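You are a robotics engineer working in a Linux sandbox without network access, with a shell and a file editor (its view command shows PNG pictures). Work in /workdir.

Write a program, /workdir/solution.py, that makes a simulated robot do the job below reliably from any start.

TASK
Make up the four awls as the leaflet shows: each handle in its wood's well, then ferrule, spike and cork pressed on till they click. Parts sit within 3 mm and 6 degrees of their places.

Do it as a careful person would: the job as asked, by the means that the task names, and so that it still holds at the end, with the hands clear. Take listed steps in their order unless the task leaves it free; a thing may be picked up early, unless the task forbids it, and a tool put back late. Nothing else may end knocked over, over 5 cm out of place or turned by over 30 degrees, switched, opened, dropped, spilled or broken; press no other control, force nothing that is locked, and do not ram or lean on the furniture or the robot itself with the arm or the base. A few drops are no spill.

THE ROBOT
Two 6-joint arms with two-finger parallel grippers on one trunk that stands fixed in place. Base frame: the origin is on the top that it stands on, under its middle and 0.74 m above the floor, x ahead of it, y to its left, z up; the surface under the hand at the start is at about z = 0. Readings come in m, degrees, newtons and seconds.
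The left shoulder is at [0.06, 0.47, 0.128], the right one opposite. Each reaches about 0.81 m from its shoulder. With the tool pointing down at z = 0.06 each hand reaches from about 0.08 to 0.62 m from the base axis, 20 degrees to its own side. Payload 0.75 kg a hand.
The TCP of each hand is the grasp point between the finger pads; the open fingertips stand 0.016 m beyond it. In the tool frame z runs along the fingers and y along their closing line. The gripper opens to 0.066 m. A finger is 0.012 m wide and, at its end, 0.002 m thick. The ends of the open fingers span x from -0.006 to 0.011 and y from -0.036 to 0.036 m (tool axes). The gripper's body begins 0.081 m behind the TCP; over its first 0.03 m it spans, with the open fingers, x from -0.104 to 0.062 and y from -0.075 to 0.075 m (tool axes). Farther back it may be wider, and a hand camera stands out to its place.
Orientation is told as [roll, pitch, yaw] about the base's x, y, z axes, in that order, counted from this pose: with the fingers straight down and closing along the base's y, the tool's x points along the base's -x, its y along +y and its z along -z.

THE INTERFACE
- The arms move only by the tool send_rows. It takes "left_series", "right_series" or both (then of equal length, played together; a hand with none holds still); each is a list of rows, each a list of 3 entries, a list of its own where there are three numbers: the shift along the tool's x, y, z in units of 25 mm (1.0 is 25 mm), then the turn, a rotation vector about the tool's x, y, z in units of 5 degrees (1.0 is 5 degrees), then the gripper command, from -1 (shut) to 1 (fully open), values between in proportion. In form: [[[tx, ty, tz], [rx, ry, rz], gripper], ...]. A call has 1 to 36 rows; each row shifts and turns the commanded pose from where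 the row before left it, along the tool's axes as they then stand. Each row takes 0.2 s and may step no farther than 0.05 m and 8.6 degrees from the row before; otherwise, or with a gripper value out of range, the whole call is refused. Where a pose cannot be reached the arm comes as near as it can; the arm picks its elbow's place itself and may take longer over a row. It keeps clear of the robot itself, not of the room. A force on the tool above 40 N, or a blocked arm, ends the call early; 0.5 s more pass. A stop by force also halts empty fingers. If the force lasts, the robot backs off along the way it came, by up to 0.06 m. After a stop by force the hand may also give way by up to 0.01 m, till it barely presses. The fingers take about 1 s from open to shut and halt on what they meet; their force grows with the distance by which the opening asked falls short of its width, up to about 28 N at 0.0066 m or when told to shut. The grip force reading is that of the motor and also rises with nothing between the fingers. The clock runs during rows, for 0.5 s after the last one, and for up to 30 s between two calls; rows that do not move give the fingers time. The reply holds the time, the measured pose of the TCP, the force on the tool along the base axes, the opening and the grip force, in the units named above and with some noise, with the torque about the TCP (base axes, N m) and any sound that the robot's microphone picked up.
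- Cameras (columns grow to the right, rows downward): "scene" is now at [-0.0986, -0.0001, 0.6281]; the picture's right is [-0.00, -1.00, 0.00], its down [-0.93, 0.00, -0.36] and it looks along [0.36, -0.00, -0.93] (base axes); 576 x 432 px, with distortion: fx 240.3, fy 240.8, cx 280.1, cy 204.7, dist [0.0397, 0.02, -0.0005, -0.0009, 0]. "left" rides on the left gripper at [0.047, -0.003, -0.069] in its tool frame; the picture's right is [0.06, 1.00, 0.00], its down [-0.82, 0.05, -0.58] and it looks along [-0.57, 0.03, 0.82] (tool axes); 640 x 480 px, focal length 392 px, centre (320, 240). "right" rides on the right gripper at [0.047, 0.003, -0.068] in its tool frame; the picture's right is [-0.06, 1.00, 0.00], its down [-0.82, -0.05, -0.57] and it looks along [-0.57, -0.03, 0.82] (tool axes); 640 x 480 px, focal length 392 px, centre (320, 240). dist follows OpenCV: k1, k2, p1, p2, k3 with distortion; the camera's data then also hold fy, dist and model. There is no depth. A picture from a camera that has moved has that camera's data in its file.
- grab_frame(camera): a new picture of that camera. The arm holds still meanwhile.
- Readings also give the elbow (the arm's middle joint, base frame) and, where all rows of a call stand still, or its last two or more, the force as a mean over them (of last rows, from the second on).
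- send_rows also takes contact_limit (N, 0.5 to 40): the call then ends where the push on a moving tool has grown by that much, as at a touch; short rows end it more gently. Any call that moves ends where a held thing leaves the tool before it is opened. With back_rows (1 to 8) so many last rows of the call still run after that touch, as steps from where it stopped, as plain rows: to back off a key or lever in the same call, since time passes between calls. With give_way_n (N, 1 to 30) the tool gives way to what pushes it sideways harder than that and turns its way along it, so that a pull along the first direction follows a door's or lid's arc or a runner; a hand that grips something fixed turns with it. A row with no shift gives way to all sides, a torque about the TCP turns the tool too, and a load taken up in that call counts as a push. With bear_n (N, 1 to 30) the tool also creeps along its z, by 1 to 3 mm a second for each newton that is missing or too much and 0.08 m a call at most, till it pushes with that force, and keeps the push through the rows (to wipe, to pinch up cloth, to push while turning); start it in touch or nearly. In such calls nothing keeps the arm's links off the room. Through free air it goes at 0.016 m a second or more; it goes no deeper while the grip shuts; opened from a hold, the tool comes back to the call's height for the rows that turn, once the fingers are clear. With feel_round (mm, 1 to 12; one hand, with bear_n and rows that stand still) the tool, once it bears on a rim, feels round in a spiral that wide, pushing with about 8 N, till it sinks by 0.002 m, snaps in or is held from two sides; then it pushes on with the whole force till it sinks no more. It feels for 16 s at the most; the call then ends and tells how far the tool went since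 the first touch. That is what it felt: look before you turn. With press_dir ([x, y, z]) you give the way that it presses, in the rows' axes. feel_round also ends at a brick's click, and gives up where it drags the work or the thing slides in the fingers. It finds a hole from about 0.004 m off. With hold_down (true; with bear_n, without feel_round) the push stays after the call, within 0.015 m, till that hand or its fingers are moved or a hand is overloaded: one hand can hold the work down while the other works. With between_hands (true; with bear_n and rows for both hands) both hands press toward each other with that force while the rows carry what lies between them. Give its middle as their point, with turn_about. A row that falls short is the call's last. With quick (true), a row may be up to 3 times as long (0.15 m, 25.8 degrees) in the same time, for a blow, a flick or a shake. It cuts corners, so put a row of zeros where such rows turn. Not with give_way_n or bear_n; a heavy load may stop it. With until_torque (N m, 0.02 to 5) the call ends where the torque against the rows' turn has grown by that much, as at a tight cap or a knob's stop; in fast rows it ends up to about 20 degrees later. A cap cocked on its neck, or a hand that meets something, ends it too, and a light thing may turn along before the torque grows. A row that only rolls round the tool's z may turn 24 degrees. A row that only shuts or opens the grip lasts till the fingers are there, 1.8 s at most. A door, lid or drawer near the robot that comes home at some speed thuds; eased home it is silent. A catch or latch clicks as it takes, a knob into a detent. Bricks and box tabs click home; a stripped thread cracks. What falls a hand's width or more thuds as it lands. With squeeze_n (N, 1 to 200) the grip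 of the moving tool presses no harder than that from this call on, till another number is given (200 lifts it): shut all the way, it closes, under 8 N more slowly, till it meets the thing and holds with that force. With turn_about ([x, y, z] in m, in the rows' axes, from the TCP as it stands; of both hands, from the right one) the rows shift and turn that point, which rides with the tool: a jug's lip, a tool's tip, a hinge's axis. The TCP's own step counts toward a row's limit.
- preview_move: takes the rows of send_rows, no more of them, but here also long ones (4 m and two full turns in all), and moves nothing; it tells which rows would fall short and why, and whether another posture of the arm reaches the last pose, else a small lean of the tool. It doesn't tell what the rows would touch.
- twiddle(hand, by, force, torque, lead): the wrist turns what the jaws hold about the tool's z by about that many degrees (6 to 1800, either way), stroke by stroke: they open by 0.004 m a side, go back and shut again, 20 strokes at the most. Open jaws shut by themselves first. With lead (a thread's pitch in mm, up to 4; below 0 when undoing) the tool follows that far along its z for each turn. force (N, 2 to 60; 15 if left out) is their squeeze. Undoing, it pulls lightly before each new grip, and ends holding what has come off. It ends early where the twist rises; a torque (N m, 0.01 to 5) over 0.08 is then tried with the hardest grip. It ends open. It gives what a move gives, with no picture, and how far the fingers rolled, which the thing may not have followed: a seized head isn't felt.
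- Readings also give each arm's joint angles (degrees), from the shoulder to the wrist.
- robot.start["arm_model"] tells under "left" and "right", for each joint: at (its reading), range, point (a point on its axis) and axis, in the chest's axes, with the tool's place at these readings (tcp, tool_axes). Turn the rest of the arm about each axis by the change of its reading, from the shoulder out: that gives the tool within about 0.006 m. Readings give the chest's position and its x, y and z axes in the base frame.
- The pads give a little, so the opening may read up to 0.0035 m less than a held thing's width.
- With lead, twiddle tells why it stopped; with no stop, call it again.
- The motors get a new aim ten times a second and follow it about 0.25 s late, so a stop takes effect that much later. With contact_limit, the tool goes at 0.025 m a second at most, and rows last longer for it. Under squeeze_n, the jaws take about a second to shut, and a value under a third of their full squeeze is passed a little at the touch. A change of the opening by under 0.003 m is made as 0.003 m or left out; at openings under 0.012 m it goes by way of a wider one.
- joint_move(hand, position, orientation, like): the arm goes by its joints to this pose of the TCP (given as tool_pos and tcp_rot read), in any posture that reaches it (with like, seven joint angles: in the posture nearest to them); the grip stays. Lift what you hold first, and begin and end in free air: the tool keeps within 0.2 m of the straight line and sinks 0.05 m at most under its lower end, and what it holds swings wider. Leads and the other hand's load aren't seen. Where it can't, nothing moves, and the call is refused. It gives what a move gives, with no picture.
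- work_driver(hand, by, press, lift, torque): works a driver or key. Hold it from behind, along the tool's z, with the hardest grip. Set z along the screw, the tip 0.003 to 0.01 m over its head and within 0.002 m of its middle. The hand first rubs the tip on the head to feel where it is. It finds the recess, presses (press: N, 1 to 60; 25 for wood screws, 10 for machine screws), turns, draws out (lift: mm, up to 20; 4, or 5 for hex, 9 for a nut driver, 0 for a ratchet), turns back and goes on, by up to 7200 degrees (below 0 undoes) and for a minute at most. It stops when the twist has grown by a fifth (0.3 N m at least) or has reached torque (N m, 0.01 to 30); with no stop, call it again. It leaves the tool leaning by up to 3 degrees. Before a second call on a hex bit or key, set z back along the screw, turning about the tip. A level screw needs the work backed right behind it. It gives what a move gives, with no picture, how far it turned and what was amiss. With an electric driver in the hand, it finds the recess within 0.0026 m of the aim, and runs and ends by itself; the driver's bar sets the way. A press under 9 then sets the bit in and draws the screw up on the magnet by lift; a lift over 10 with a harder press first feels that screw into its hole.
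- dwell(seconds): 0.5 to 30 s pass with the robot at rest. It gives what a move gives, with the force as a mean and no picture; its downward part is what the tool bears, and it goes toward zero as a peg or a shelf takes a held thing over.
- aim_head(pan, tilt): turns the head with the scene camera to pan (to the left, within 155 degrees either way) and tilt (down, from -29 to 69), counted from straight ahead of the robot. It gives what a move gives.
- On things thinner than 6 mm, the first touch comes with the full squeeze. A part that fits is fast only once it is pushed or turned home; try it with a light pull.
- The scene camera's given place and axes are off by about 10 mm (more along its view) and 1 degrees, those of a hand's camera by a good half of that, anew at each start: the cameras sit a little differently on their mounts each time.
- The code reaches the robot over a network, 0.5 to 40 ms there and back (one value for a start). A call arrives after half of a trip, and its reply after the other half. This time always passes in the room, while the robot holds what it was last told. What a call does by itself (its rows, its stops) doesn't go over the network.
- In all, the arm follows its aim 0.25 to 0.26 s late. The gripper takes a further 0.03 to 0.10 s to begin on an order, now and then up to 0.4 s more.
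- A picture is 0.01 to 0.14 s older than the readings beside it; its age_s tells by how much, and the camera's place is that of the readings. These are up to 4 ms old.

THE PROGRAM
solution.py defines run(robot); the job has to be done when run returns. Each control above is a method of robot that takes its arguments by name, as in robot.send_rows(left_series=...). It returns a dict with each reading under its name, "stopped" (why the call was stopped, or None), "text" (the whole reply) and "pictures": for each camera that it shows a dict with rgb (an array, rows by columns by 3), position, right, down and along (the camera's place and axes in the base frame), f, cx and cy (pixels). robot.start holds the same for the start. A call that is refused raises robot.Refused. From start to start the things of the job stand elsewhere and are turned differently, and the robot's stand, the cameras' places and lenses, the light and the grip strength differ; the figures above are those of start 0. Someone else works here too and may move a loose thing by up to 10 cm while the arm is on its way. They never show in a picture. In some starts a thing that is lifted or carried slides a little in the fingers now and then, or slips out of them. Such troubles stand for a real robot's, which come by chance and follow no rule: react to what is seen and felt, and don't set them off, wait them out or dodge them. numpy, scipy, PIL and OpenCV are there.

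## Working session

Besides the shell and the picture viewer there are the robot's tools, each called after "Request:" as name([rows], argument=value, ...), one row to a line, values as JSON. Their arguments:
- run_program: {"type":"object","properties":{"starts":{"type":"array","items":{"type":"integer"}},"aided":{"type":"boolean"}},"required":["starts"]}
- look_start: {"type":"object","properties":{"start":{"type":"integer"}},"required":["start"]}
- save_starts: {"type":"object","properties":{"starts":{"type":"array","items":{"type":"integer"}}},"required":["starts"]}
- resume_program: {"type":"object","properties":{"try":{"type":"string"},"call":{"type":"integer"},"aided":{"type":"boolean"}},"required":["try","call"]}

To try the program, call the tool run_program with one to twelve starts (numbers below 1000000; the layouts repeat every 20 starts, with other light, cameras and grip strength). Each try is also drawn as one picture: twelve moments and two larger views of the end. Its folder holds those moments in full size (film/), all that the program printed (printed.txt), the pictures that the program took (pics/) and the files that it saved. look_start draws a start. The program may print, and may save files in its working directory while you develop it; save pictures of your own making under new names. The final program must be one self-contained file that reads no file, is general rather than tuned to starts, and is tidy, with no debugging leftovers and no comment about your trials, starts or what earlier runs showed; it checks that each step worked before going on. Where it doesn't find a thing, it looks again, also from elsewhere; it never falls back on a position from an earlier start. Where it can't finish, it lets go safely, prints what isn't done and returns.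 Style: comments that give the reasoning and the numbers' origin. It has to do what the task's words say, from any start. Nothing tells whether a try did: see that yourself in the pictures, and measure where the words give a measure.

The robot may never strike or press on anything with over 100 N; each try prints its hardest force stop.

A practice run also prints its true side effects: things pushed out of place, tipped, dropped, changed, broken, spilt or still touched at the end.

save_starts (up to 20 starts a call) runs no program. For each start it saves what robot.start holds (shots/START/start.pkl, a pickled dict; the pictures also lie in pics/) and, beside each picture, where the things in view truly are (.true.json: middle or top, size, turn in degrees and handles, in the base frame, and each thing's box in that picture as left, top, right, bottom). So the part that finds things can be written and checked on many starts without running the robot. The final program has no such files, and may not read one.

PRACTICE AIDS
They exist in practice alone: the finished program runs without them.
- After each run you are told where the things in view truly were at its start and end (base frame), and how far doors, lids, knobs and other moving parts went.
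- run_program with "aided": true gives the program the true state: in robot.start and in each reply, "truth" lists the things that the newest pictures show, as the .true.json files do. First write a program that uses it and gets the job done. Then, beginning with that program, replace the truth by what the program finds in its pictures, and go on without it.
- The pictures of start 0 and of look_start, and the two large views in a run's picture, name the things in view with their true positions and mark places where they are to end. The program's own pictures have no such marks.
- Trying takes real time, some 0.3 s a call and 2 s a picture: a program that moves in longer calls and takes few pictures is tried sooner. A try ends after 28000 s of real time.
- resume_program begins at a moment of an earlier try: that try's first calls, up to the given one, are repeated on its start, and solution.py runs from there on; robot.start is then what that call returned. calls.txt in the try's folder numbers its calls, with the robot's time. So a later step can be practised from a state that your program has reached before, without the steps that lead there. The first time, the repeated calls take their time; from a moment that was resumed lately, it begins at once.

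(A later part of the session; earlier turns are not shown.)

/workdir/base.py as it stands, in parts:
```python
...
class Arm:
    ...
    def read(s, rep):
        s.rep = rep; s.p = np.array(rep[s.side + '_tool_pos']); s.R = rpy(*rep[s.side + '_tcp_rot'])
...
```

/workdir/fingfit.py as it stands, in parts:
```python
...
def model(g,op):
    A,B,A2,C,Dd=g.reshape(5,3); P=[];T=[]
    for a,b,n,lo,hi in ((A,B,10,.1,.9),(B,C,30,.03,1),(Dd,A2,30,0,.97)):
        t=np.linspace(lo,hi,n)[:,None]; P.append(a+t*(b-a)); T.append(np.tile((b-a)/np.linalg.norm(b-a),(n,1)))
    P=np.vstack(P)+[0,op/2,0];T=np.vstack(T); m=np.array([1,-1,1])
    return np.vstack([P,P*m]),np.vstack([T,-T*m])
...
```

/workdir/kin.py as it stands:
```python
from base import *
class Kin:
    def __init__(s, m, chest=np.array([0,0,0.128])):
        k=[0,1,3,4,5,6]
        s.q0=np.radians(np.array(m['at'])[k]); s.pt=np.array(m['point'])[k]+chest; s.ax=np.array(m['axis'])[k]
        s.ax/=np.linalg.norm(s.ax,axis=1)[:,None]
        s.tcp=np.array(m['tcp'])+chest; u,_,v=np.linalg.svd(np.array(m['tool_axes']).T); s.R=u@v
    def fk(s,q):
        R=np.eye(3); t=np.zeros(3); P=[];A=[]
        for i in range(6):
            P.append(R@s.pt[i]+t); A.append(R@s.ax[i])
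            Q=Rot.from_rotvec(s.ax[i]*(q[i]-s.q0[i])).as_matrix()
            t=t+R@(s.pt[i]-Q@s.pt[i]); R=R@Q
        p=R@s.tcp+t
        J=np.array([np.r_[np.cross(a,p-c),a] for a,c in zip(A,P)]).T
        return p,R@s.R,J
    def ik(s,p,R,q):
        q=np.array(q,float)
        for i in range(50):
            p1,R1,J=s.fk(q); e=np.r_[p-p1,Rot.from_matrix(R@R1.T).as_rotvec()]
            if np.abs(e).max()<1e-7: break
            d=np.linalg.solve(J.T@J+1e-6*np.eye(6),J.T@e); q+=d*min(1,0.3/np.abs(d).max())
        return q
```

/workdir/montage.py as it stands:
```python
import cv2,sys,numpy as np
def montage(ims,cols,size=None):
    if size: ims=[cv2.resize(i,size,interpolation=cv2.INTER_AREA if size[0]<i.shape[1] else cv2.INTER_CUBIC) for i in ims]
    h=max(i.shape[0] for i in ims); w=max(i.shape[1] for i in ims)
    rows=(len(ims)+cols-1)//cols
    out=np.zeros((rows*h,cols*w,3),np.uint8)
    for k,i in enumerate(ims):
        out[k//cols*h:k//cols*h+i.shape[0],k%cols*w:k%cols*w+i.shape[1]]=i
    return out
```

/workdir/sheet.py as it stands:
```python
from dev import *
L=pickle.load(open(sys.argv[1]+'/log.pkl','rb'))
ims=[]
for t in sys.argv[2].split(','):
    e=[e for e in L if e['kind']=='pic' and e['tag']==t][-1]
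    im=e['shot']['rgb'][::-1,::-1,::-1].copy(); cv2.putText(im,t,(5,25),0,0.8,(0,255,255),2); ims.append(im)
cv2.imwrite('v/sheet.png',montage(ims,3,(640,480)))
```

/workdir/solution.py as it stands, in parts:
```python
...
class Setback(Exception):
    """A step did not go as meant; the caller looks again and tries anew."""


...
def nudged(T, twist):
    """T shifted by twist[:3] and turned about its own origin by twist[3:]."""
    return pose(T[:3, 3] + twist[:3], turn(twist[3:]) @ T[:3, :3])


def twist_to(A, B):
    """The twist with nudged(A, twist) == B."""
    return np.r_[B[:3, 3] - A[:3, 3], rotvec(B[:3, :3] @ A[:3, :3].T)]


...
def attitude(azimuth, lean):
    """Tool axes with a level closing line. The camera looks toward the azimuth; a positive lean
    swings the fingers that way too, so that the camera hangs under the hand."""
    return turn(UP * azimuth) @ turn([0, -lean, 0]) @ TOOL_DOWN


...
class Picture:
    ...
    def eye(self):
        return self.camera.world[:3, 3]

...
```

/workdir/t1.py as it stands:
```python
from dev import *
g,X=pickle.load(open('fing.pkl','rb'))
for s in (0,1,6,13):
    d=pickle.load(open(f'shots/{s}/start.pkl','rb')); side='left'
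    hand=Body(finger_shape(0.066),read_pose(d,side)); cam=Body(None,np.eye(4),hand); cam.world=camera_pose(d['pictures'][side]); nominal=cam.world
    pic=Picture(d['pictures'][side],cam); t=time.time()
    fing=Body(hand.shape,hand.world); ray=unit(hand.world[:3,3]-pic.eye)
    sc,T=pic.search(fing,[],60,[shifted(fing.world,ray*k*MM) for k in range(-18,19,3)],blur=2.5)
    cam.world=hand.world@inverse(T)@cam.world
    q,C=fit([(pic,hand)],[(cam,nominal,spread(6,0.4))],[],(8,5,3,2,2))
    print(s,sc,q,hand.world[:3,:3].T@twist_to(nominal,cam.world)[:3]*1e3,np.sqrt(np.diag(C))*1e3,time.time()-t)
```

```bash
cd /workdir && head -c 2500 runs/016_start0/printed.txt; python3 sheet.py runs/016_start0 c0,c1,c2,c3,c4,c5
```

```text
grip 0.035 0.1
arrive [1.63 0.30] [ 0.02  0.30 -0.16  0.54 -0.43  0.67]
grip 0.0146 28.1
  at [ 0.16 -0.98  0.63  0.04  0.26 -0.26] F [0.0, -0.2, 3.8] op 0.0146 []
   truth cork guard [0.247, -0.164, 0.114] 91 [0.105, 0.123]
axis [-0.01 -0.00  1.00]
!! None ["right hand out of reach, approached as far as the arm can: row 17 (row 17: the arm can't take that pose from this posture; short by 0.008 m and 6.0 degrees)"]
!! None ["right hand out of reach, approached as far as the arm can: row 1 (row 1: the arm can't take that pose from this posture; short by 0.019 m and 6.0 degrees)"]
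!! None ["right hand out of reach, approached as far as the arm can: row 1 (row 1: the arm can't take that pose from this posture; short by 0.006 m and 2.0 degrees)"]
!! stopped in row 9 (right hand): the force on the tool passed its limit at 40 N (the readings are from after the stop); the commanded pose is now the measured one []
!! stopped in row 2 (right hand): the force on the tool passed its limit at 48 N (the readings are from after the stop); the commanded pose is now the measured one []
!! stopped in row 2 (right hand): the force on the tool passed its limit at 48 N (the readings are from after the stop); the commanded pose is now the measured one []
!! stopped in row 3 (right hand): the force on the tool passed its limit at 46 N (the readings are from after the stop); the commanded pose is now the measured one []
arrive [ 16.31  23.40 197.02 197.11 197.25 197.39] [ 76.58 181.93  15.22  52.70 -26.54  -5.46]
   truth cork guard [0.187, 0.014, 0.008] 91 [0.0, 0.017]
!! stopped in row 3 (right hand): the force on the tool passed its limit at 47 N (the readings are from after the stop); the commanded pose is now the measured one []
  at [ -76.47 -181.64   -7.22  -52.53   26.43    5.34] F [-0.4, -0.1, 9.8] op 0.0146 ['stops so far: 5, the hardest at 48 N', 'stopped in row 3 (right hand): the force on the tool passed its limit at 47 N (the readings are from after the stop); the commanded pose is now the measured one']
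grip 0.0332 0.0
   truth cork guard [0.187, 0.014, 0.008] 91 [0.0, 0.017]
grip 0.035 0.1
arrive [0.72 1.64 0.78] [-0.74 -0.23 -0.32 -0.08 -0.17 -0.17]
grip 0.0 22.3
  at [ 1.24 -0.34  2.15  0.17 -0.08 -0.17] F [0.5, -1.1, 2.5] op 0.0 ['stops so far: 5, the hardest at 48 N']
arrive [3.46 0.65 0.75 0.68 0.30] [-0.30  0.04  0.15  0.09 -0.00 -0.19]
   truth cork guard [0.187, 0.014, 0.008] 91 [0.0, 0.017]
call 198
  at [-0.02  0.54 -0.06 -0.01  0.06  0.17] F [1.3, -2.4
```

View /workdir/v/sheet.png

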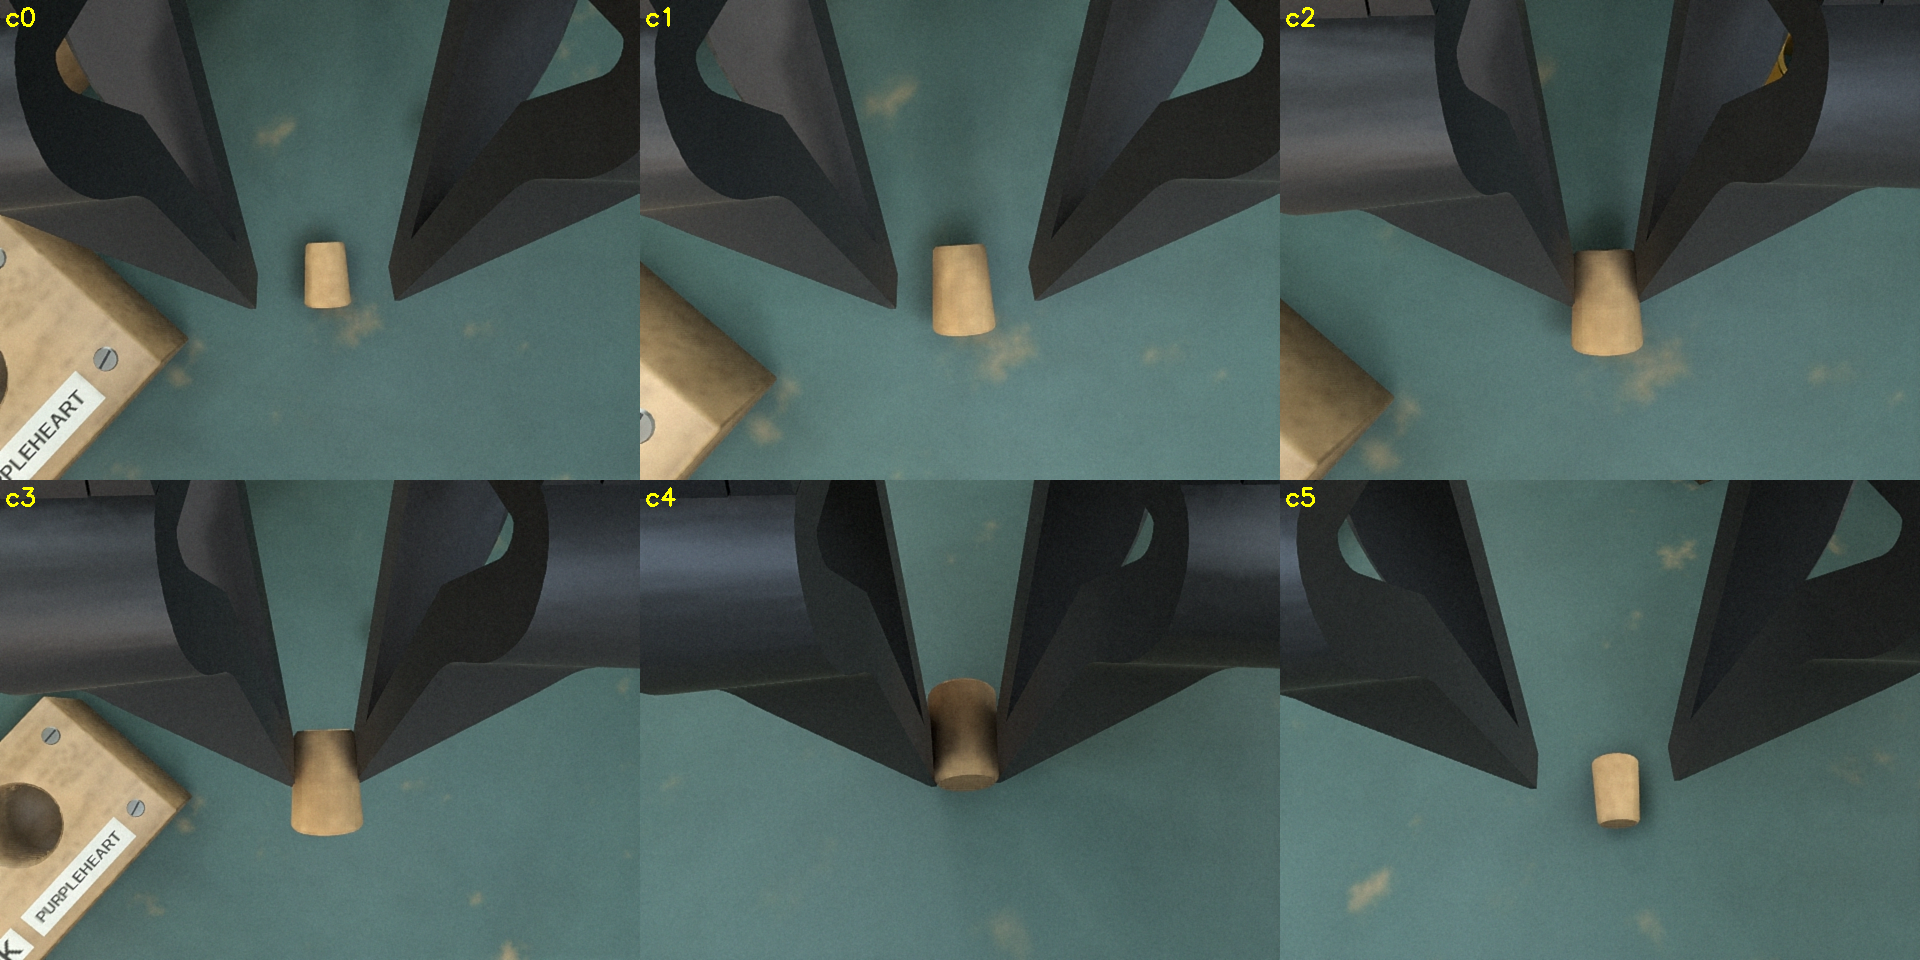

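```bash
cd /workdir && python3 - <<'EOF'
from dev import *
np.set_printoptions(precision=1)
L=pickle.load(open('runs/016_start0/log.pkl','rb'))
for i,e in enumerate(L):
    if 160<i<176 and e['kind']=='move': print(i,e['side'],e['tag'],np.degrees(e['q']),np.degrees(e['qa']),e['hand'][:3,3]*1e3, e['rep']['right_joint angles'])
EOF
```

```text
161 right  [ 38.4  17.6 118.5  41.2  56.9  55.3] [ 38.4  18.3 119.   41.8  56.5  55. ] [ 258.8 -171.5   17.8] [38.3, 17.6, 0.0, 118.5, 41.1, 57.0, 55.3]
162 right  [ 38.1  17.7 118.6  41.7  56.9  54.9] [ 38.4  18.3 119.   41.8  56.5  55. ] [ 258.9 -171.7   17.4] [38.1, 17.6, 0.0, 118.7, 41.7, 56.9, 54.9]
164 right  [ 38.2   5.9 111.2  35.6  73.4  69.7] [ 38.4   4.9 110.5  35.5  73.8  69.9] [ 255.4 -173.9  123.7] [38.2, 5.9, 0.0, 111.2, 35.5, 73.4, 69.7]
166 right  [ 69.3  -3.3 135.5 -65.    7.2  74.1] [ 69.3  -3.3 135.5 -65.    7.2  74.1] [ 228.2 -102.4   90.3] [69.4, -3.3, 0.0, 135.6, -65.8, 7.2, 75.0]
167 right arrive [ 69.4  -3.1 136.2 -80.3   6.2  88.5] [ 69.4  -3.1 136.2 -80.3   6.2  88.5] [ 227.6 -100.8   90.1] [69.4, -3.2, 0.0, 136.2, -79.4, 6.3, 87.6]
168 right arrive [ 69.2  -3.2 138.5 -50.    2.7  57.9] [ 69.2  -3.2 138.5 -50.    2.7  57.9] [ 209.2 -110.4   73.1] [69.2, -3.3, 0.0, 138.5, -49.6, 2.6, 57.5]
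169 right arrive [ 62.5  -5.3 142.    7.1  49.6 -14.6] [ 62.5  -5.3 142.    7.1  49.6 -14.6] [ 141.  -270.1   18. ] [62.6, -5.4, 0.0, 142.1, 7.1, 49.6, -14.5]
170 right arrive [ 63.1  -5.7 142.4   6.5  49.  -13.2] [ 63.1  -5.7 142.4   6.5  49.  -13.2] [ 140.7 -270.1   17.9] [63.2, -5.8, 0.0, 142.5, 6.5, 49.0, -13.1]
171 right arrive [ 63.2  -6.1 142.8   6.4  48.5 -12.8] [ 63.2  -6.1 142.8   6.4  48.5 -12.8] [ 140.6 -270.2   17.9] [63.2, -6.1, 0.0, 142.8, 6.5, 48.5, -12.8]
172 right arrive [ 63.2  -6.3 143.1   6.4  48.1 -12.8] [ 63.2  -6.3 143.1   6.4  48.1 -12.8] [ 140.5 -270.3   17.9] [63.3, -6.5, 0.0, 143.2, 6.4, 48.0, -12.7]
174 right  [ 63.3  -6.4 143.2   6.4  47.8 -12.6] [ 63.3  -6.4 143.2   6.4  47.8 -12.6] [ 140.6 -270.    17.9] [63.3, -6.5, 0.0, 143.2, 6.4, 47.9, -12.6]
175 right  [ 63.9  -6.7 143.1   7.7  48.4 -12.7] [ 63.3  -6.4 143.2   6.4  47.8 -12.6] [ 135.1 -268.    19.6] [63.9, -6.7, 0.0, 143.1, 7.7, 48.3, -12.7]
```

```bash
cd /workdir && mkdir -p old && cp -r src old/src0 && mv an*.py an2.txt exp*.py t1.py kin.py base.py fingfit.py rackfit.py prof*.py old/ && cat > src/a_geom.py <<'EOF'
import cv2
import numpy as np
from scipy.ndimage import gaussian_filter1d
from scipy.spatial import ConvexHull
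from scipy.spatial.transform import Rotation

MM = 1e-3
DEG = np.pi / 180
UP = np.array([0.0, 0.0, 1.0])
Y, Z = 1, 2


class Setback(Exception):
    """A step did not go as meant; the caller looks again and tries anew."""


# ---------------------------------------------------------------- poses (4 x 4 matrices, or stacks of them)

def length(v):
    return np.linalg.norm(v, axis=-1)


def unit(v):
    return v / (length(v)[..., None] + 1e-12)


def turn(rotvec):
    return Rotation.from_rotvec(rotvec).as_matrix()


def about(axis, angle):
    """Turns about the y or z axis."""
    R = np.zeros(np.shape(angle) + (3, 3))
    i, j = (axis + 1) % 3, (axis + 2) % 3
    R[..., axis, axis] = 1
    R[..., i, i] = R[..., j, j] = np.cos(angle)
    R[..., j, i], R[..., i, j] = np.sin(angle), -np.sin(angle)
    return R


def pose(p=(0, 0, 0), R=np.eye(3)):
    T = np.zeros(np.broadcast_shapes(np.shape(p)[:-1], R.shape[:-2]) + (4, 4))
    T[..., :3, :3], T[..., :3, 3], T[..., 3, 3] = R, p, 1
    return T


def inverse(T):
    back = np.swapaxes(T[..., :3, :3], -1, -2)
    return pose(-(back @ T[..., :3, 3:])[..., 0], back)


def apply(T, points):
    moved = np.asarray(points, float) @ np.swapaxes(T[..., :3, :3], -1, -2)
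    return moved + (T[..., None, :3, 3] if T.ndim > 2 and np.ndim(points) > 1 else T[..., :3, 3])


def shifted(T, d):
    return pose(T[..., :3, 3] + d, T[..., :3, :3])


def nudged(T, twist):
    """T shifted by twist[:3] and turned about its own origin by twist[3:]."""
    return pose(T[:3, 3] + twist[:3], turn(twist[3:]) @ T[:3, :3])


def twist_to(A, B):
    """The twist with nudged(A, twist) == B."""
    return np.r_[B[:3, 3] - A[:3, 3], Rotation.from_matrix(B[:3, :3] @ A[:3, :3].T).as_rotvec()]


def angle_between(a, b):
    return np.arctan2(length(np.cross(a, b)), np.sum(a * b, -1))


def rotation_onto(a, b):
    """The least turn that takes the direction a to b."""
    return turn(unit(np.cross(a, b)) * angle_between(a, b))


def nearest_rotation(M):
    u, _, vt = np.linalg.svd(M)
    return u @ vt


def heading(azimuth):
    return about(Z, azimuth)[..., 0]


def azimuth_of(v):
    return np.arctan2(v[..., 1], v[..., 0])


def attitude(azimuth, lean):
    """Tool axes with a level closing line. The camera looks toward the azimuth; a positive lean
    swings the fingers that way too, so that the camera hangs under the hand."""
    return about(Z, azimuth) @ about(Y, np.pi - np.asarray(lean))
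EOF
cat > src/b_chain.py <<'EOF'


# ---------------------------------------------------------------- kinematics

class Chain:
    """One arm, with the lengths of the robot's own model. Its angles are: the bearing of the arm,
    the upper arm's tilt from upright, the elbow's bend, and the wrist's roll, pitch and roll."""

    def __init__(self, model, chest):
        shoulder, elbow, wrist, tcp = np.array([*np.array(model["point"])[[1, 3, 5]], model["tcp"]]) + chest
        self.shoulder = shoulder
        self.upper, self.fore, self.hand = length(elbow - shoulder), length(wrist - elbow), length(tcp - wrist)

    def frames(self, q):
        """The frames that follow each joint, and the places of the elbow and the wrist."""
        frames = [about(Z, q[..., 0])]
        for k, axis in enumerate((Y, Y, Z, Y, Z), 1):
            frames.append(frames[-1] @ about(axis, q[..., k]))
        elbow = self.shoulder + self.upper * frames[1][..., 2]
        return frames, elbow, elbow + self.fore * frames[2][..., 2]

    def forward(self, q):
        frames, _, wrist = self.frames(q)
        return pose(wrist + self.hand * frames[5][..., 2], frames[5])

    def jacobian(self, q, point):
        """The shift of a point that rides with the tool, and the tool's turn, per joint angle."""
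        frames, elbow, wrist = self.frames(q)
        axes = np.array([frame[:, axis] for frame, axis in zip(frames, (Z, Y, Y, Z, Y, Z))])
        places = np.array([self.shoulder, self.shoulder, elbow, wrist, wrist, wrist])
        return np.vstack([np.cross(axes, point - places).T, axes.T])

    def solve(self, T):
        """The angles for a tool pose, elbow up and wrist pitched down. Out of reach, the elbow is straight."""
        to_wrist = T[..., :3, 3] - self.hand * T[..., :3, 2] - self.shoulder
        bend = np.arccos(np.clip((length(to_wrist) ** 2 - self.upper ** 2 - self.fore ** 2) / (2 * self.upper * self.fore), -1, 1))
        tilt = angle_between(to_wrist, UP) - np.arctan2(self.fore * np.sin(bend), self.upper + self.fore * np.cos(bend))
        bearing = azimuth_of(to_wrist)
        R = np.swapaxes(about(Z, bearing) @ about(Y, tilt + bend), -1, -2) @ T[..., :3, :3]
        return np.stack([bearing, tilt, bend, azimuth_of(R[..., 2]), np.arccos(np.clip(R[..., 2, 2], -1, 1)),
                         np.arctan2(R[..., 2, 1], -R[..., 2, 0])], -1)
EOF
rm src/b_arm.py
cat > devhook.py <<'EOF'


# ======== development only ========
import pickle, time, sys, os, traceback
np.set_printoptions(precision=2, suppress=True, linewidth=190, floatmode='fixed')
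class Logged:
    def __init__(self, robot, replay=None, upto=0):
        self.real = robot; self.log = [('start', {}, robot.start)] if replay is None else replay[:1]
        self.replay, self.upto = replay, upto; self.start = self.log[0][2]; self.Refused = getattr(robot, 'Refused', KeyError); self.spent = 0
    def __getattr__(self, name):
        def call(**kw):
            n = len(self.log)
            if n <= self.upto:
                assert self.replay[n][0] == name, (n, name, self.replay[n][0]); rep = self.replay[n][2]
            else:
                if self.real is None: raise SystemExit
                t = time.time(); rep = getattr(self.real, name)(**kw); self.spent += time.time() - t
            self.log.append((name, kw, rep)); return rep
        return call
EOF
cat > e1.py <<'EOF'
TOOL_DOWN=np.diag([-1.,1,-1])
class A:
    def __init__(s,robot,side):
        s.robot,s.side=robot,side; s.chain=Chain(robot.start['arm_model'][side],np.array(robot.start['chest position'])); s.take(robot.start); s.aim=s.read; s.grip=1.
        s.way=np.ones(6); s.lag={1:np.radians([.1,.8,.2,.1,.1,.1]),-1:-np.radians([.1,.8,.2,.1,.1,.1])}; s.want=s.q
    def take(s,rep):
        s.rep=rep; s.read=pose(rep[s.side+'_tool_pos'],Rotation.from_euler('xyz',rep[s.side+'_tcp_rot'],degrees=True).as_matrix()@TOOL_DOWN); s.q=s.chain.solve(s.read)
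    def command(s,qs):
        rows=[]
        for T in s.chain.forward(np.array(qs)):
            tw=twist_to(s.aim,T); R=s.aim[:3,:3]; rows.append([list(R.T@tw[:3]/0.025),list(R.T@tw[3:]/(5*DEG)),s.grip]); s.aim=T
        for k in range(0,len(rows),36):
            s.take(s.robot.send_rows(**{s.side+'_series':rows[k:k+36]}))
            if s.rep['stopped'] or 'out of reach' in s.rep['text']: print(s.rep['text']); raise Setback
        s.qa=qs[-1]
    def follow(s,path,jig=0,still=0):
        q0=s.q; qs=[]; last=s.want
        for q in path:
            s.way=np.where(np.abs(q-last)>0.03*DEG,np.sign(q-last),s.way); last=q
            qs.append(q+np.where(s.way>0,s.lag[1],s.lag[-1]))
        s.want=last; qs=np.array(qs+[qs[-1]]*still)
        qs[-2::-2,5]-=jig*DEG
        s.command(qs); err=s.qa-s.q
        for j in range(6):
            if (s.q-q0)[j]*s.way[j]>0.15*DEG or j==5 and jig: s.lag[s.way[j]][j]=err[j]
        return err
    def joint(s,T):
        rpy=Rotation.from_matrix(T[:3,:3]@TOOL_DOWN).as_euler('xyz',degrees=True)
        s.take(s.robot.joint_move(hand=s.side,position=list(T[:3,3]),orientation=list(rpy))); s.aim=T; s.qa=s.chain.solve(T); s.want=s.q
        print(s.rep['text'][-300:]); print('joint_move err',np.degrees(s.qa-s.q))
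    def travel(s,T):
        q=s.chain.solve(T); n=int(np.abs(q-s.want).max()/(3*DEG))+2; s.follow(s.want+np.linspace(0,1,n+1)[1:,None]*(q-s.want),still=1)
    def line(s,d,n,jig=2):
        T=s.read; q=s.chain.solve(shifted(T,np.linspace(0,1,n+1)[1:,None]*d)); s.want=s.q; return s.follow(q,jig,2)
    def trim(s,p,jig=2):
        J=s.chain.jacobian(s.q,s.read[:3,3]); dq=np.zeros(6); dq[3:5]=np.linalg.solve(J[:2,3:5],(p-s.read[:3,3])[:2])
        qs=np.array([s.qa+dq]*4); qs[-2::-2,5]-=jig*DEG; s.command(qs); s.want=s.q
def run(robot):
  robot=Logged(robot)
  try:
    for side,sg in(('left',1),('right',-1)):
        a=A(robot,side); print(np.degrees(a.q),robot.start[side+'_joint angles'])
        a.joint(pose([0.27,sg*0.44,0.26],attitude(0,0)))
        for x,y,z,az,lean in((0.25,0.3,0.14,-40,0),(0.3,0.1,0.14,-57,10),(0.25,-0.1,0.16,-70,35),(0.2,0.1,0.16,10,35),(0.25,0.2,0.16,30,-35)):
            T=pose([x,sg*y,z],attitude(sg*az*DEG,lean*DEG)); p=T[:3,3]; E=lambda p:(a.read[:3,3]-p)*1e3
            a.travel(shifted(T,[0,0,0.05])); print(side,np.degrees(a.q).round(),'travel',E(p+[0,0,.05]))
            for rep in range(2):
                e=a.line(p-a.read[:3,3],8); print(' hover',E(p),np.degrees(e)); es=[]
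                for k in range(4): a.trim(p); es.append(E(p))
                print('  trim',*es); p0=a.read[:3,3]
                a.line(np.array([0,0,-0.008]),4); print('  down',E(p0-[0,0,.008]),end=''); p0=a.read[:3,3]
                a.line(np.array([0,0,-0.012]),4); print('  down',E(p0-[0,0,.012])); p0=a.read[:3,3]
                for h in(0.008,0.02,0.04): e=a.line(p0+[0,0,h]-a.read[:3,3],4); print('  up',E(p0+[0,0,h]),end='')
                print(np.degrees(e)); a.line(p+[0,0,.05]-a.read[:3,3],4)
        a.travel(pose([0.27,sg*0.44,0.26],attitude(0,0)))
  finally:
    pickle.dump(robot.log,open('log.pkl','wb')); print('spent',robot.spent,len(robot.log)); print(' '*2000)
EOF
cat src/a_geom.py src/b_chain.py devhook.py e1.py > solution.py
```

```text
(no output)
```

Request:
run_program(starts=[14], aided=true)

```text
start 14: the program crashed; ended at 123 s after 71 calls; force stops 0; side effects: none; picture: runs/017_start14/film.png
truly, at the start (base frame, m): blackwood handle middle [0.318, 0.258, 0.04], turned 23.0 degrees; boxwood handle middle [0.452, -0.081, 0.04], turned 9.0 degrees; padauk handle middle [0.384, 0.182, 0.04], turned -139.0 degrees; purpleheart handle middle [0.284, 0.419, 0.04], turned 128.0 degrees; brass ferrule middle [0.426, -0.018, 0.007], turned 155.0 degrees; steel spike middle [0.328, -0.255, 0.052], turned 60.0 degrees; cork guard middle [0.137, -0.123, 0.008], turned -175.0 degrees; brass ferrule middle [0.445, 0.06, 0.007], turned -117.0 degrees; steel spike middle [0.308, -0.289, 0.052], turned 60.0 degrees; cork guard middle [0.492, -0.193, 0.008], turned -19.0 degrees; brass ferrule middle [0.16, 0.096, 0.007], turned -131.0 degrees; steel spike middle [0.288, -0.324, 0.052], turned 60.0 degrees; cork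 guard middle [0.469, -0.132, 0.008], turned -29.0 degrees; brass ferrule middle [0.483, 0.133, 0.007], turned 49.0 degrees; steel spike middle [0.268, -0.358, 0.052], turned 60.0 degrees; cork guard middle [0.555, -0.385, 0.008], turned 123.0 degrees
truly, at the end (base frame, m): blackwood handle middle [0.318, 0.258, 0.04], turned 23.0 degrees; boxwood handle middle [0.452, -0.081, 0.04], turned 9.0 degrees; padauk handle middle [0.384, 0.182, 0.04], turned -139.0 degrees; purpleheart handle middle [0.284, 0.419, 0.04], turned 128.0 degrees; brass ferrule middle [0.426, -0.018, 0.007], turned 155.0 degrees; steel spike middle [0.328, -0.255, 0.052], turned 60.0 degrees; cork guard middle [0.137, -0.123, 0.008], turned -175.0 degrees; brass ferrule middle [0.445, 0.06, 0.007], turned -117.0 degrees; steel spike middle [0.308, -0.289, 0.052], turned 60.0 degrees; cork guard middle [0.492, -0.193, 0.008], turned -19.0 degrees; brass ferrule middle [0.16, 0.096, 0.007], turned -131.0 degrees; steel spike middle [0.288, -0.324, 0.052], turned 60.0 degrees; cork guard middle [0.469, -0.132, 0.008], turned -29.0 degrees; brass ferrule middle [0.483, 0.133, 0.007], turned 49.0 degrees; steel spike middle [0.268, -0.358, 0.052], turned 60.0 degrees; cork guard middle [0.555, -0.385, 0.008], turned 123.0 degrees
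                                                                                                                                                                                                                                                                                                                                                                                                                                                                                                                                                                                                                                                                                                                                                                                                                                                                                                                                                                                                                                                                                                                                                                                                                                                                                                                                                                                                                                                                                 
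Traceback (most recent call last):
  File "solution.py", line 202, in run
    a.travel(shifted(T,[0,0,0.05])); print(side,np.degrees(a.q).round(),'travel',E(p+[0,0,.05]))
    ~~~~~~~~^^^^^^^^^^^^^^^^^^^^^^^
  File "solution.py", line 188, in travel
    q=s.chain.solve(T); n=int(np.abs(q-s.want).max()/(3*DEG))+2; s.follow(s.want+np.linspace(0,1,n+1)[1:,None]*(q-s.want),still=1)
                                                                 ~~~~~~~~^^^^^^^^^^^^^^^^^^^^^^^^^^^^^^^^^^^^^^^^^^^^^^^^^^^^^^^^^
  File "solution.py", line 179, in follow
    s.command(qs); err=s.qa-s.q
    ~~~~~~~~~^^^^
  File "solution.py", line 170, in command
    if s.rep['stopped'] or 'out of reach' in s.rep['text']: print(s.rep['text']); raise Setback
                                                                                  ^^^^^^^^^^^^^
<run_path>.Setback
```

```bash
cd /workdir; cat runs/017_start14/printed.txt | cut -c1-260 | head -80
```

```text
[-53.46  36.52  44.78   0.08  99.64 -53.44] [53.5, 25.3, 0.0, 56.1, 0.0, 99.6, 53.4]
0.11, 0.09, 0.02]
right_opening: 0.066
right_finger_force: 0.0
right_joint angles: [50.0, 7.2, 0.0, 70.6, 0.1, 102.7, 49.8]
right_elbow: [0.122, -0.396, 0.418]
chest position: [-0.0002, 0.0001, 0.1279]
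chest axes: [[1.0, 0.0001, 0.0], [-0.0001, 1.0, 0.0], [0.0, 0.0, 1.0]]
head pan, tilt: [5.2, 56.0]
joint_move err [ 0.23 -1.05  0.16 -0.05 -0.12  0.22]
left [-42.00  -7.00 106.00   0.00  82.00  -2.00] travel [-0.50  0.00 -3.80]
 hover [ 0.30 -0.40 -0.10] [ 0.12 -0.15  0.27  0.00 -0.42  0.36]
  trim [ 0.00 -0.10 -0.80] [ 0.70  0.90 -1.50] [-0.90 -0.50 -2.10] [ 0.20  0.50 -2.70]
  down [-0.50  0.70 -0.50]  down [ 0.40  0.60 -0.70]
  up [-2.00  2.30 -4.60]  up [ 0.30 -0.10 -0.50]  up [-0.10  0.80  0.30][-0.10 -1.08 -0.94  0.11  0.32  0.35]
 hover [-0.10 -1.30  0.60] [ 0.17 -0.12  0.11 -0.10 -0.21  0.30]
  trim [ 0.10 -0.10 -0.20] [ 0.00  0.10 -0.50] [-0.10  0.30 -0.60] [ 0.10  0.50 -1.00]
  down [0.00 0.30 0.00]  down [-0.60 -0.10 -0.50]
  up [ 1.20 -0.10  0.80]  up [-0.40  0.00  0.40]  up [-0.30 -0.50  0.40][ 0.14 -1.23 -0.66  0.11  0.00  0.31]
left [-57.00  21.00  74.00  -0.00  75.00  -0.00] travel [ 1.70 -0.70 -0.10]
 hover [-0.30 -0.90  2.10] [ 0.04 -0.19 -0.03  0.12 -0.08  0.24]
  trim [ 0.20  0.70 -0.70] [-0.10  0.10 -1.20] [-0.30  0.60 -1.40] [-0.10 -0.20 -1.40]
  down [ 0.00  1.00 -0.90]  down [ 0.40 -0.80 -0.40]
  up [-1.10  1.00 -4.60]  up [-0.90  0.30 -7.10]  up [-0.30 -0.80 -6.20][ 0.09 -1.96 -0.98 -0.08  0.18  0.44]
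 hover [-0.40  0.40  1.10] [ 0.00 -0.11 -0.17 -0.05 -0.01  0.20]
  trim [-0.40 -0.30  0.30] [-0.20  0.00 -1.20] [-0.10 -0.10 -1.80] [ 0.20  0.10 -2.00]
  down [-0.80 -0.80 -0.90]  down [-0.20 -0.50 -1.10]
  up [-0.90 -0.50 -4.50]  up [-0.40 -0.90 -4.70]  up [-0.40 -1.10 -7.20][ 0.13 -2.10 -0.62  0.03  0.06  0.48]
left [-72.00  38.00  51.00   1.00  56.00  -1.00] travel [0.20 0.70 1.50]
 hover [-0.70 -2.30 -1.50] [ 0.09 -0.75 -0.11 -0.06 -0.03  0.37]
  trim [-0.40 -0.40 -3.50] [ 0.40  0.90 -4.70] [-0.60  0.70 -4.90] [-0.10 -0.10 -5.00]
  down [0.70 0.60 2.40]  down [-0.70 -1.10  2.70]
  up [-1.00  1.70 -5.60]  up [-0.20 -0.30 -1.10]  up [-0.50 -0.40 -5.70][ 0.19 -2.52 -0.93 -0.27  0.20  0.78]
 hover [-1.00  0.70  0.20] [ 0.16 -0.55  0.15 -0.14 -0.51  0.56]
  trim [-0.50 -0.50 -1.20] [ 0.50  0.70 -2.30] [ 0.00 -0.10 -2.40] [ 0.20 -0.20 -2.60]
  down [ 0.60  0.30 -1.10]  down [-0.30  0.40  0.60]
  up [ 0.60 -0.70 -0.70]  up [ 1.00 -0.50 -5.60]  up [ 0.70  0.30 -7.30][ 0.06 -2.55 -0.88 -0.22  0.14  0.61]
t: 122.8
left_tool_pos: [0.2235, -0.0426, 0.2027]
left_tcp_rot: [-0.3, -24.4, -45.9]
left_force: [1.9, -7.9, 0.3]
left_wrist_torque: [-0.14, 0.02, -0.04]
left_opening: 0.066
left_finger_force: 0.0
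left_joint angles: [76.7, 21.4, 0.0, 68.7, -12.8, 68.9, 33.1]
left_elbow: [0.0979, 0.3091, 0.3851]
left hand out of reach, approached as far as the arm can: row 12 (row 12: the arm would meet the robot's body; short by 0.007 m and 2.0 degrees)
right_tool_pos: [0.3088, -0.1725, 0.2823]
right_tcp_rot: [-0.4, 0.5, 0.2]
right_force: [0.0, -0.5, 0.1]
right_wrist_torque: [0.0, 0.04, -0.06]
right_opening: 0.066
right_finger_force: 0.1
right_joint angles: [50.0, 7.2, 0.0, 70.5, 0.1, 102.9, 49.8]
right_elbow: [0.1218, -0.396, 0.4178]
left joints allow a turn about the tool's z of: [80.0, -140.0]
chest position: [-0.0002, 0.0001, 0.1279]
chest axes: [[1.0, 0.0, 0.0], [0.0, 1.0, 0.0], [0.0, 0.0, 1.0]]
head pan, tilt: [5.2, 56.0]
spent 81.75387716293335 72
                                                                                                                                                                                                                                                                    
Traceback (most recent call last):
  File "solution.py", line 202, in run
    a.travel(shifted(T,[0,0,0.05])); print(side,np.degrees(a.q).round(),'travel',E(p+[0,0,.05]))
    ~~~~~~~~^^^^^^^^^^^^^^^^^^^^^^^
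  File "solution.py", line 188, in travel
    q=s.chain.solve(T); n=int(np.abs(q-s.want).max()/(3*DEG))+2; s.follow(s.want+np.linspace(0,1,n+1)[1:,None]*(q-s.want),still=1)
                                                                 ~~~~~~~~^^^^^^^^^^^^^^^^^^^^^^^^^^^^^^^^^^^^^^^^^^^^^^^^^^^^^^^^^
  File "solution.py", line 179, in follow
    s.command(qs); err=s.qa-s.q
    ~~~~~~~~~^^^^
  File "solution.py", line 170, in command
    if s.rep['stopped'] or 'out of reach' in s.rep['text']: print(s.rep['text']); raise Setback
                                                                                  ^^^^^^^^^^^^^
<run_path>.Setback
```

```bash
cd /workdir && cat > an.py <<'EOF'
import pickle
exec(open('src/a_geom.py').read()+open('src/b_chain.py').read())
np.set_printoptions(precision=2,suppress=True,linewidth=200,floatmode='fixed')
L=pickle.load(open('runs/017_start14/log.pkl','rb')); st=L[0][2]; ch=Chain(st['arm_model']['left'],np.array(st['chest position']))
TD=np.diag([-1.,1,-1]); aim=pose([0.27,.44,.26],attitude(0,0)); pq=pa=np.zeros(6); t=0
for i,(n,kw,rep) in enumerate(L[2:],2):
    for r in kw['left_series']: aim=aim@pose(np.array(r[0])*.025,turn(np.array(r[1])*5*DEG))
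    q=ch.solve(pose(rep['left_tool_pos'],Rotation.from_euler('xyz',rep['left_tcp_rot'],degrees=True).as_matrix()@TD)); qa=ch.solve(aim)
    if i<9 or 14<=i<20 or 48<i<55: print(i,'%.1f'%(rep['t']-t),len(kw['left_series']),'dcmd',np.degrees(qa-pa),'dq',np.degrees(q-pq),'err',np.degrees(qa-q))
    pq,pa,t=q,qa,rep['t']
EOF
python3 an.py
```

```text
2 5.1 14 dcmd [-41.91  -7.10 105.98   0.10  82.02  -1.71] dq [-41.93  -7.12 105.84   0.06  82.38  -1.94] err [ 0.02  0.02  0.13  0.04 -0.36  0.23]
3 2.6 10 dcmd [ 0.07  2.20  7.12  0.07 -9.32  0.06] dq [-0.02  2.37  6.99  0.10 -9.25 -0.06] err [ 0.12 -0.15  0.27  0.00 -0.42  0.36]
4 1.3 4 dcmd [ 0.00  0.00  0.00  0.03  0.14 -0.00] dq [-0.07  0.03  0.11  0.10 -0.04 -0.00] err [ 0.19 -0.18  0.15 -0.07 -0.24  0.36]
5 1.4 4 dcmd [ 0.00  0.00  0.00  0.02  0.02 -0.00] dq [ 0.27  0.08  0.07  0.00 -0.05  0.27] err [-0.08 -0.26  0.09 -0.05 -0.17  0.09]
6 1.3 4 dcmd [ 0.00  0.00  0.00 -0.34 -0.02  0.00] dq [-0.16 -0.02  0.14 -0.42 -0.13 -0.13] err [ 0.08 -0.24 -0.05  0.03 -0.06  0.22]
7 1.3 4 dcmd [ 0.00  0.00  0.00  0.29 -0.10 -0.00] dq [ 0.17  0.00  0.11  0.22 -0.21  0.11] err [-0.09 -0.25 -0.17  0.11  0.05  0.11]
8 1.7 6 dcmd [ 0.12  0.65  1.55 -0.01 -2.14  0.24] dq [-0.03  0.42  1.34  0.10 -1.75 -0.17] err [ 0.06 -0.02  0.05 -0.00 -0.34  0.52]
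14 2.5 10 dcmd [ -0.22   3.39   8.56  -0.01 -10.35  -0.27] dq [-0.60  2.38  7.37  0.20 -9.74 -0.51] err [ 0.17 -0.12  0.11 -0.10 -0.21  0.30]
15 1.3 4 dcmd [ 0.00  0.00  0.00  0.31  0.23 -0.00] dq [ 0.23 -0.01  0.17  0.00 -0.06  0.22] err [-0.05 -0.11 -0.06  0.20  0.08  0.08]
16 1.3 4 dcmd [ 0.00 -0.00  0.00  0.00  0.04  0.00] dq [ 0.02  0.05  0.02 -0.00  0.03  0.02] err [-0.07 -0.15 -0.08  0.21  0.09  0.06]
17 1.3 4 dcmd [-0.00  0.00 -0.00 -0.02 -0.02 -0.00] dq [-0.14 -0.03  0.05  0.21 -0.01 -0.09] err [ 0.06 -0.13 -0.13 -0.02  0.08  0.15]
18 1.3 4 dcmd [ 0.00 -0.00  0.00 -0.05 -0.08  0.00] dq [ 0.22  0.09 -0.00 -0.20  0.00  0.27] err [-0.15 -0.22 -0.13  0.14  0.00 -0.12]
19 1.8 6 dcmd [ 0.33  0.63  1.36 -0.23 -1.87  0.41] dq [ 0.13  0.49  1.16 -0.10 -1.66  0.04] err [ 0.05 -0.07  0.07  0.00 -0.21  0.24]
49 2.5 10 dcmd [-0.05  0.87  8.94  0.16 -9.31 -0.27] dq [-0.25  1.12  8.48  0.47 -9.99 -1.05] err [ 0.09 -0.75 -0.11 -0.06 -0.03  0.37]
50 1.3 4 dcmd [0.00 0.00 0.00 0.53 0.69 0.00] dq [0.00 0.03 0.11 0.32 0.47 0.27] err [ 0.09 -0.79 -0.22  0.15  0.19  0.09]
51 1.3 4 dcmd [0.00 0.00 0.00 0.20 0.09 0.00] dq [-0.05  0.00  0.11  0.65  0.20 -0.56] err [ 0.14 -0.79 -0.33 -0.30  0.08  0.66]
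52 1.3 4 dcmd [ 0.00  0.00  0.00 -0.25 -0.26 -0.00] dq [-0.04 -0.02  0.07 -0.22 -0.06 -0.05] err [ 0.18 -0.77 -0.40 -0.33 -0.12  0.71]
53 1.3 4 dcmd [ 0.00  0.00  0.00  0.15 -0.29 -0.00] dq [-0.05  0.09 -0.05  0.29 -0.23  0.09] err [ 0.23 -0.86 -0.35 -0.47 -0.18  0.62]
54 1.8 6 dcmd [-0.13  0.39  1.32  0.46 -1.21 -0.33] dq [ 0.01  0.08  1.00  0.34 -1.16 -0.43] err [ 0.08 -0.54 -0.03 -0.34 -0.23  0.71]
```

```bash
cd /workdir && python3 - <<'EOF'
s=open('e1.py').read(); s=s[:s.index('def run(')]
s+='''
def run(robot):
  robot=Logged(robot)
  try:
        a=A(robot,'left'); a.joint(pose([0.27,0.44,0.26],attitude(0,0)))
        T=pose([0.28,0.2,0.14],attitude(-50*DEG,10*DEG)); a.travel(shifted(T,[0,0,0.04])); a.line(T[:3,3]-a.read[:3,3],6)
        R=about(Z,-50*DEG); E=lambda:(a.read[:3,3]-T[:3,3])@R*1e3
        def test(name,f,n=8):
            es=[]
            for k in range(n): f(k); es.append(E())
            es=np.array(es); print(name,'rad',es[:,0],'tan',es[:,1],'z',es[[0,-1],2])
        j=lambda d:np.array([0,0,0,0,0,d*DEG]); q0=a.qa
        test('still',lambda k:a.command([q0]))
        test('still6',lambda k:a.command([q0]*6),5)
        test('jig0.5',lambda k:a.command([q0-j(.5),q0]*2))
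        test('jig2',lambda k:a.command([q0-j(2),q0]*2))
        test('jig2 still',lambda k:a.command([q0-j(2),q0,q0,q0]))
        test('jig7',lambda k:a.command([q0-j(7),q0]*2))
        T0=a.chain.forward(q0)
        test('ramp tan .4',lambda k:a.command([a.chain.solve(shifted(T0,R[:,1]*0.4*MM*(k+1)))]))
        test('ramp back',lambda k:a.command([a.chain.solve(shifted(T0,R[:,1]*0.4*MM*(7-k)))]))
        test('updown',lambda k:a.command([a.chain.solve(shifted(T0,UP*h*MM)) for h in(3,0)]))
  finally:
    pickle.dump(robot.log,open('log.pkl','wb')); print('spent',robot.spent,len(robot.log))
'''
s=s.replace("print(s.rep['text'][-300:]); ","")
open('e2.py','w').write(s)
EOF
cat src/a_geom.py src/b_chain.py devhook.py e2.py > solution.py
```

```text
(no output)
```

Request:
run_program(starts=[14], aided=true)

```text
start 14: the program ran to its end; ended at 83 s after 72 calls; force stops 0; side effects: none; picture: runs/018_start14/film.png
truly, at the start (base frame, m): blackwood handle middle [0.318, 0.258, 0.04], turned 23.0 degrees; boxwood handle middle [0.452, -0.081, 0.04], turned 9.0 degrees; padauk handle middle [0.384, 0.182, 0.04], turned -139.0 degrees; purpleheart handle middle [0.284, 0.419, 0.04], turned 128.0 degrees; brass ferrule middle [0.426, -0.018, 0.007], turned 155.0 degrees; steel spike middle [0.328, -0.255, 0.052], turned 60.0 degrees; cork guard middle [0.137, -0.123, 0.008], turned -175.0 degrees; brass ferrule middle [0.445, 0.06, 0.007], turned -117.0 degrees; steel spike middle [0.308, -0.289, 0.052], turned 60.0 degrees; cork guard middle [0.492, -0.193, 0.008], turned -19.0 degrees; brass ferrule middle [0.16, 0.096, 0.007], turned -131.0 degrees; steel spike middle [0.288, -0.324, 0.052], turned 60.0 degrees; cork guard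 middle [0.469, -0.132, 0.008], turned -29.0 degrees; brass ferrule middle [0.483, 0.133, 0.007], turned 49.0 degrees; steel spike middle [0.268, -0.358, 0.052], turned 60.0 degrees; cork guard middle [0.555, -0.385, 0.008], turned 123.0 degrees
truly, at the end (base frame, m): blackwood handle middle [0.318, 0.258, 0.04], turned 23.0 degrees; boxwood handle middle [0.452, -0.081, 0.04], turned 9.0 degrees; padauk handle middle [0.384, 0.182, 0.04], turned -139.0 degrees; purpleheart handle middle [0.284, 0.419, 0.04], turned 128.0 degrees; brass ferrule middle [0.426, -0.018, 0.007], turned 155.0 degrees; steel spike middle [0.328, -0.255, 0.052], turned 60.0 degrees; cork guard middle [0.137, -0.123, 0.008], turned -175.0 degrees; brass ferrule middle [0.445, 0.06, 0.007], turned -117.0 degrees; steel spike middle [0.308, -0.289, 0.052], turned 60.0 degrees; cork guard middle [0.492, -0.193, 0.008], turned -19.0 degrees; brass ferrule middle [0.16, 0.096, 0.007], turned -131.0 degrees; steel spike middle [0.288, -0.324, 0.052], turned 60.0 degrees; cork guard middle [0.469, -0.132, 0.008], turned -29.0 degrees; brass ferrule middle [0.483, 0.133, 0.007], turned 49.0 degrees; steel spike middle [0.268, -0.358, 0.052], turned 60.0 degrees; cork guard middle [0.555, -0.385, 0.008], turned 123.0 degrees
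joint_move err [ 0.26 -1.04  0.17 -0.05 -0.15  0.25]
still rad [-0.55 -0.69 -0.69 -0.77 -0.83 -0.97 -1.05 -1.32] tan [-0.19 -0.20 -0.20 -0.14 -0.21 -0.23 -0.16 -0.33] z [-3.90 -5.10]
still6 rad [-1.46 -1.54 -1.47 -1.47 -1.54] tan [-0.34 -0.28 -0.20 -0.20 -0.28] z [-5.40 -5.90]
jig0.5 rad [-1.56 -1.63 -1.70 -1.70 -1.64 -1.64 -1.64 -1.64] tan [ 0.01 -0.07 -0.01 -0.01  0.07  0.07  0.07  0.07] z [-6.00 -6.10]
jig2 rad [-1.60 -1.55 -1.57 -1.60 -1.45 -1.55 -1.66 -1.66] tan [-0.35 -0.14  0.15  0.43  0.30  0.65  0.35  0.35] z [-6.20 -6.20]
jig2 still rad [-1.56 -1.64 -1.64 -1.64 -1.64 -1.64 -1.36 -1.34] tan [ 0.01  0.07  0.07  0.07  0.07  0.07  0.09 -0.05] z [-6.20 -6.30]
jig7 rad [-1.43 -1.51 -1.53 -1.30 -1.43 -2.33 -2.42 -2.34] tan [ 0.16  0.22  0.50  0.31  0.16 -0.13  0.07  0.01] z [-6.30 -6.70]
ramp tan .4 rad [-2.30 -2.38 -2.38 -2.38 -2.21 -2.20 -1.96 -1.95] tan [0.37 0.43 0.43 0.43 0.94 1.58 2.17 2.81] z [-6.80 -6.60]
ramp back rad [-1.91 -1.85 -1.91 -1.96 -1.94 -2.25 -2.17 -2.20] tan [3.17 3.25 3.17 2.95 2.67 2.15 2.08 1.58] z [-6.80 -6.70]
updown rad [-1.98 -2.09 -2.44 -2.65 -2.59 -2.51 -2.51 -2.09] tan [0.75 0.31 0.35 0.27 0.34 0.28 0.28 0.31] z [-6.80 -6.60]
spent 50.656283378601074 73
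```

```bash
cd /workdir && python3 - <<'EOF'
s=open('e2.py').read(); i=s.index("        test('still',"); k=s.index("  finally")
s=s[:i]+'''        a.take(robot.dwell(seconds=12))
        T0=a.chain.forward(q0); ramp=[1,2,3,4,5,4,3,2,1,0]
        for d in(0.3,0.6,1.0):
            def f(k):
                q=a.chain.solve(shifted(T0,R[:,1]*0.5*MM*ramp[k])); a.command([q-j(d),q,q-j(d),q])
            test('ramp tan %.1f'%d,f,10)
        for d in(0.6,1.0):
            def f(k):
                q=q0+np.array([0,0,0,1,-1,0])*0.5*MM/0.2*ramp[k]; a.command([q-j(d),q,q-j(d),q])
            test('ramp wrist %.1f'%d,f,10)
'''+s[k:]
open('e2.py','w').write(s)
EOF
cat src/a_geom.py src/b_chain.py devhook.py e2.py > solution.py
```

```text
(no output)
```

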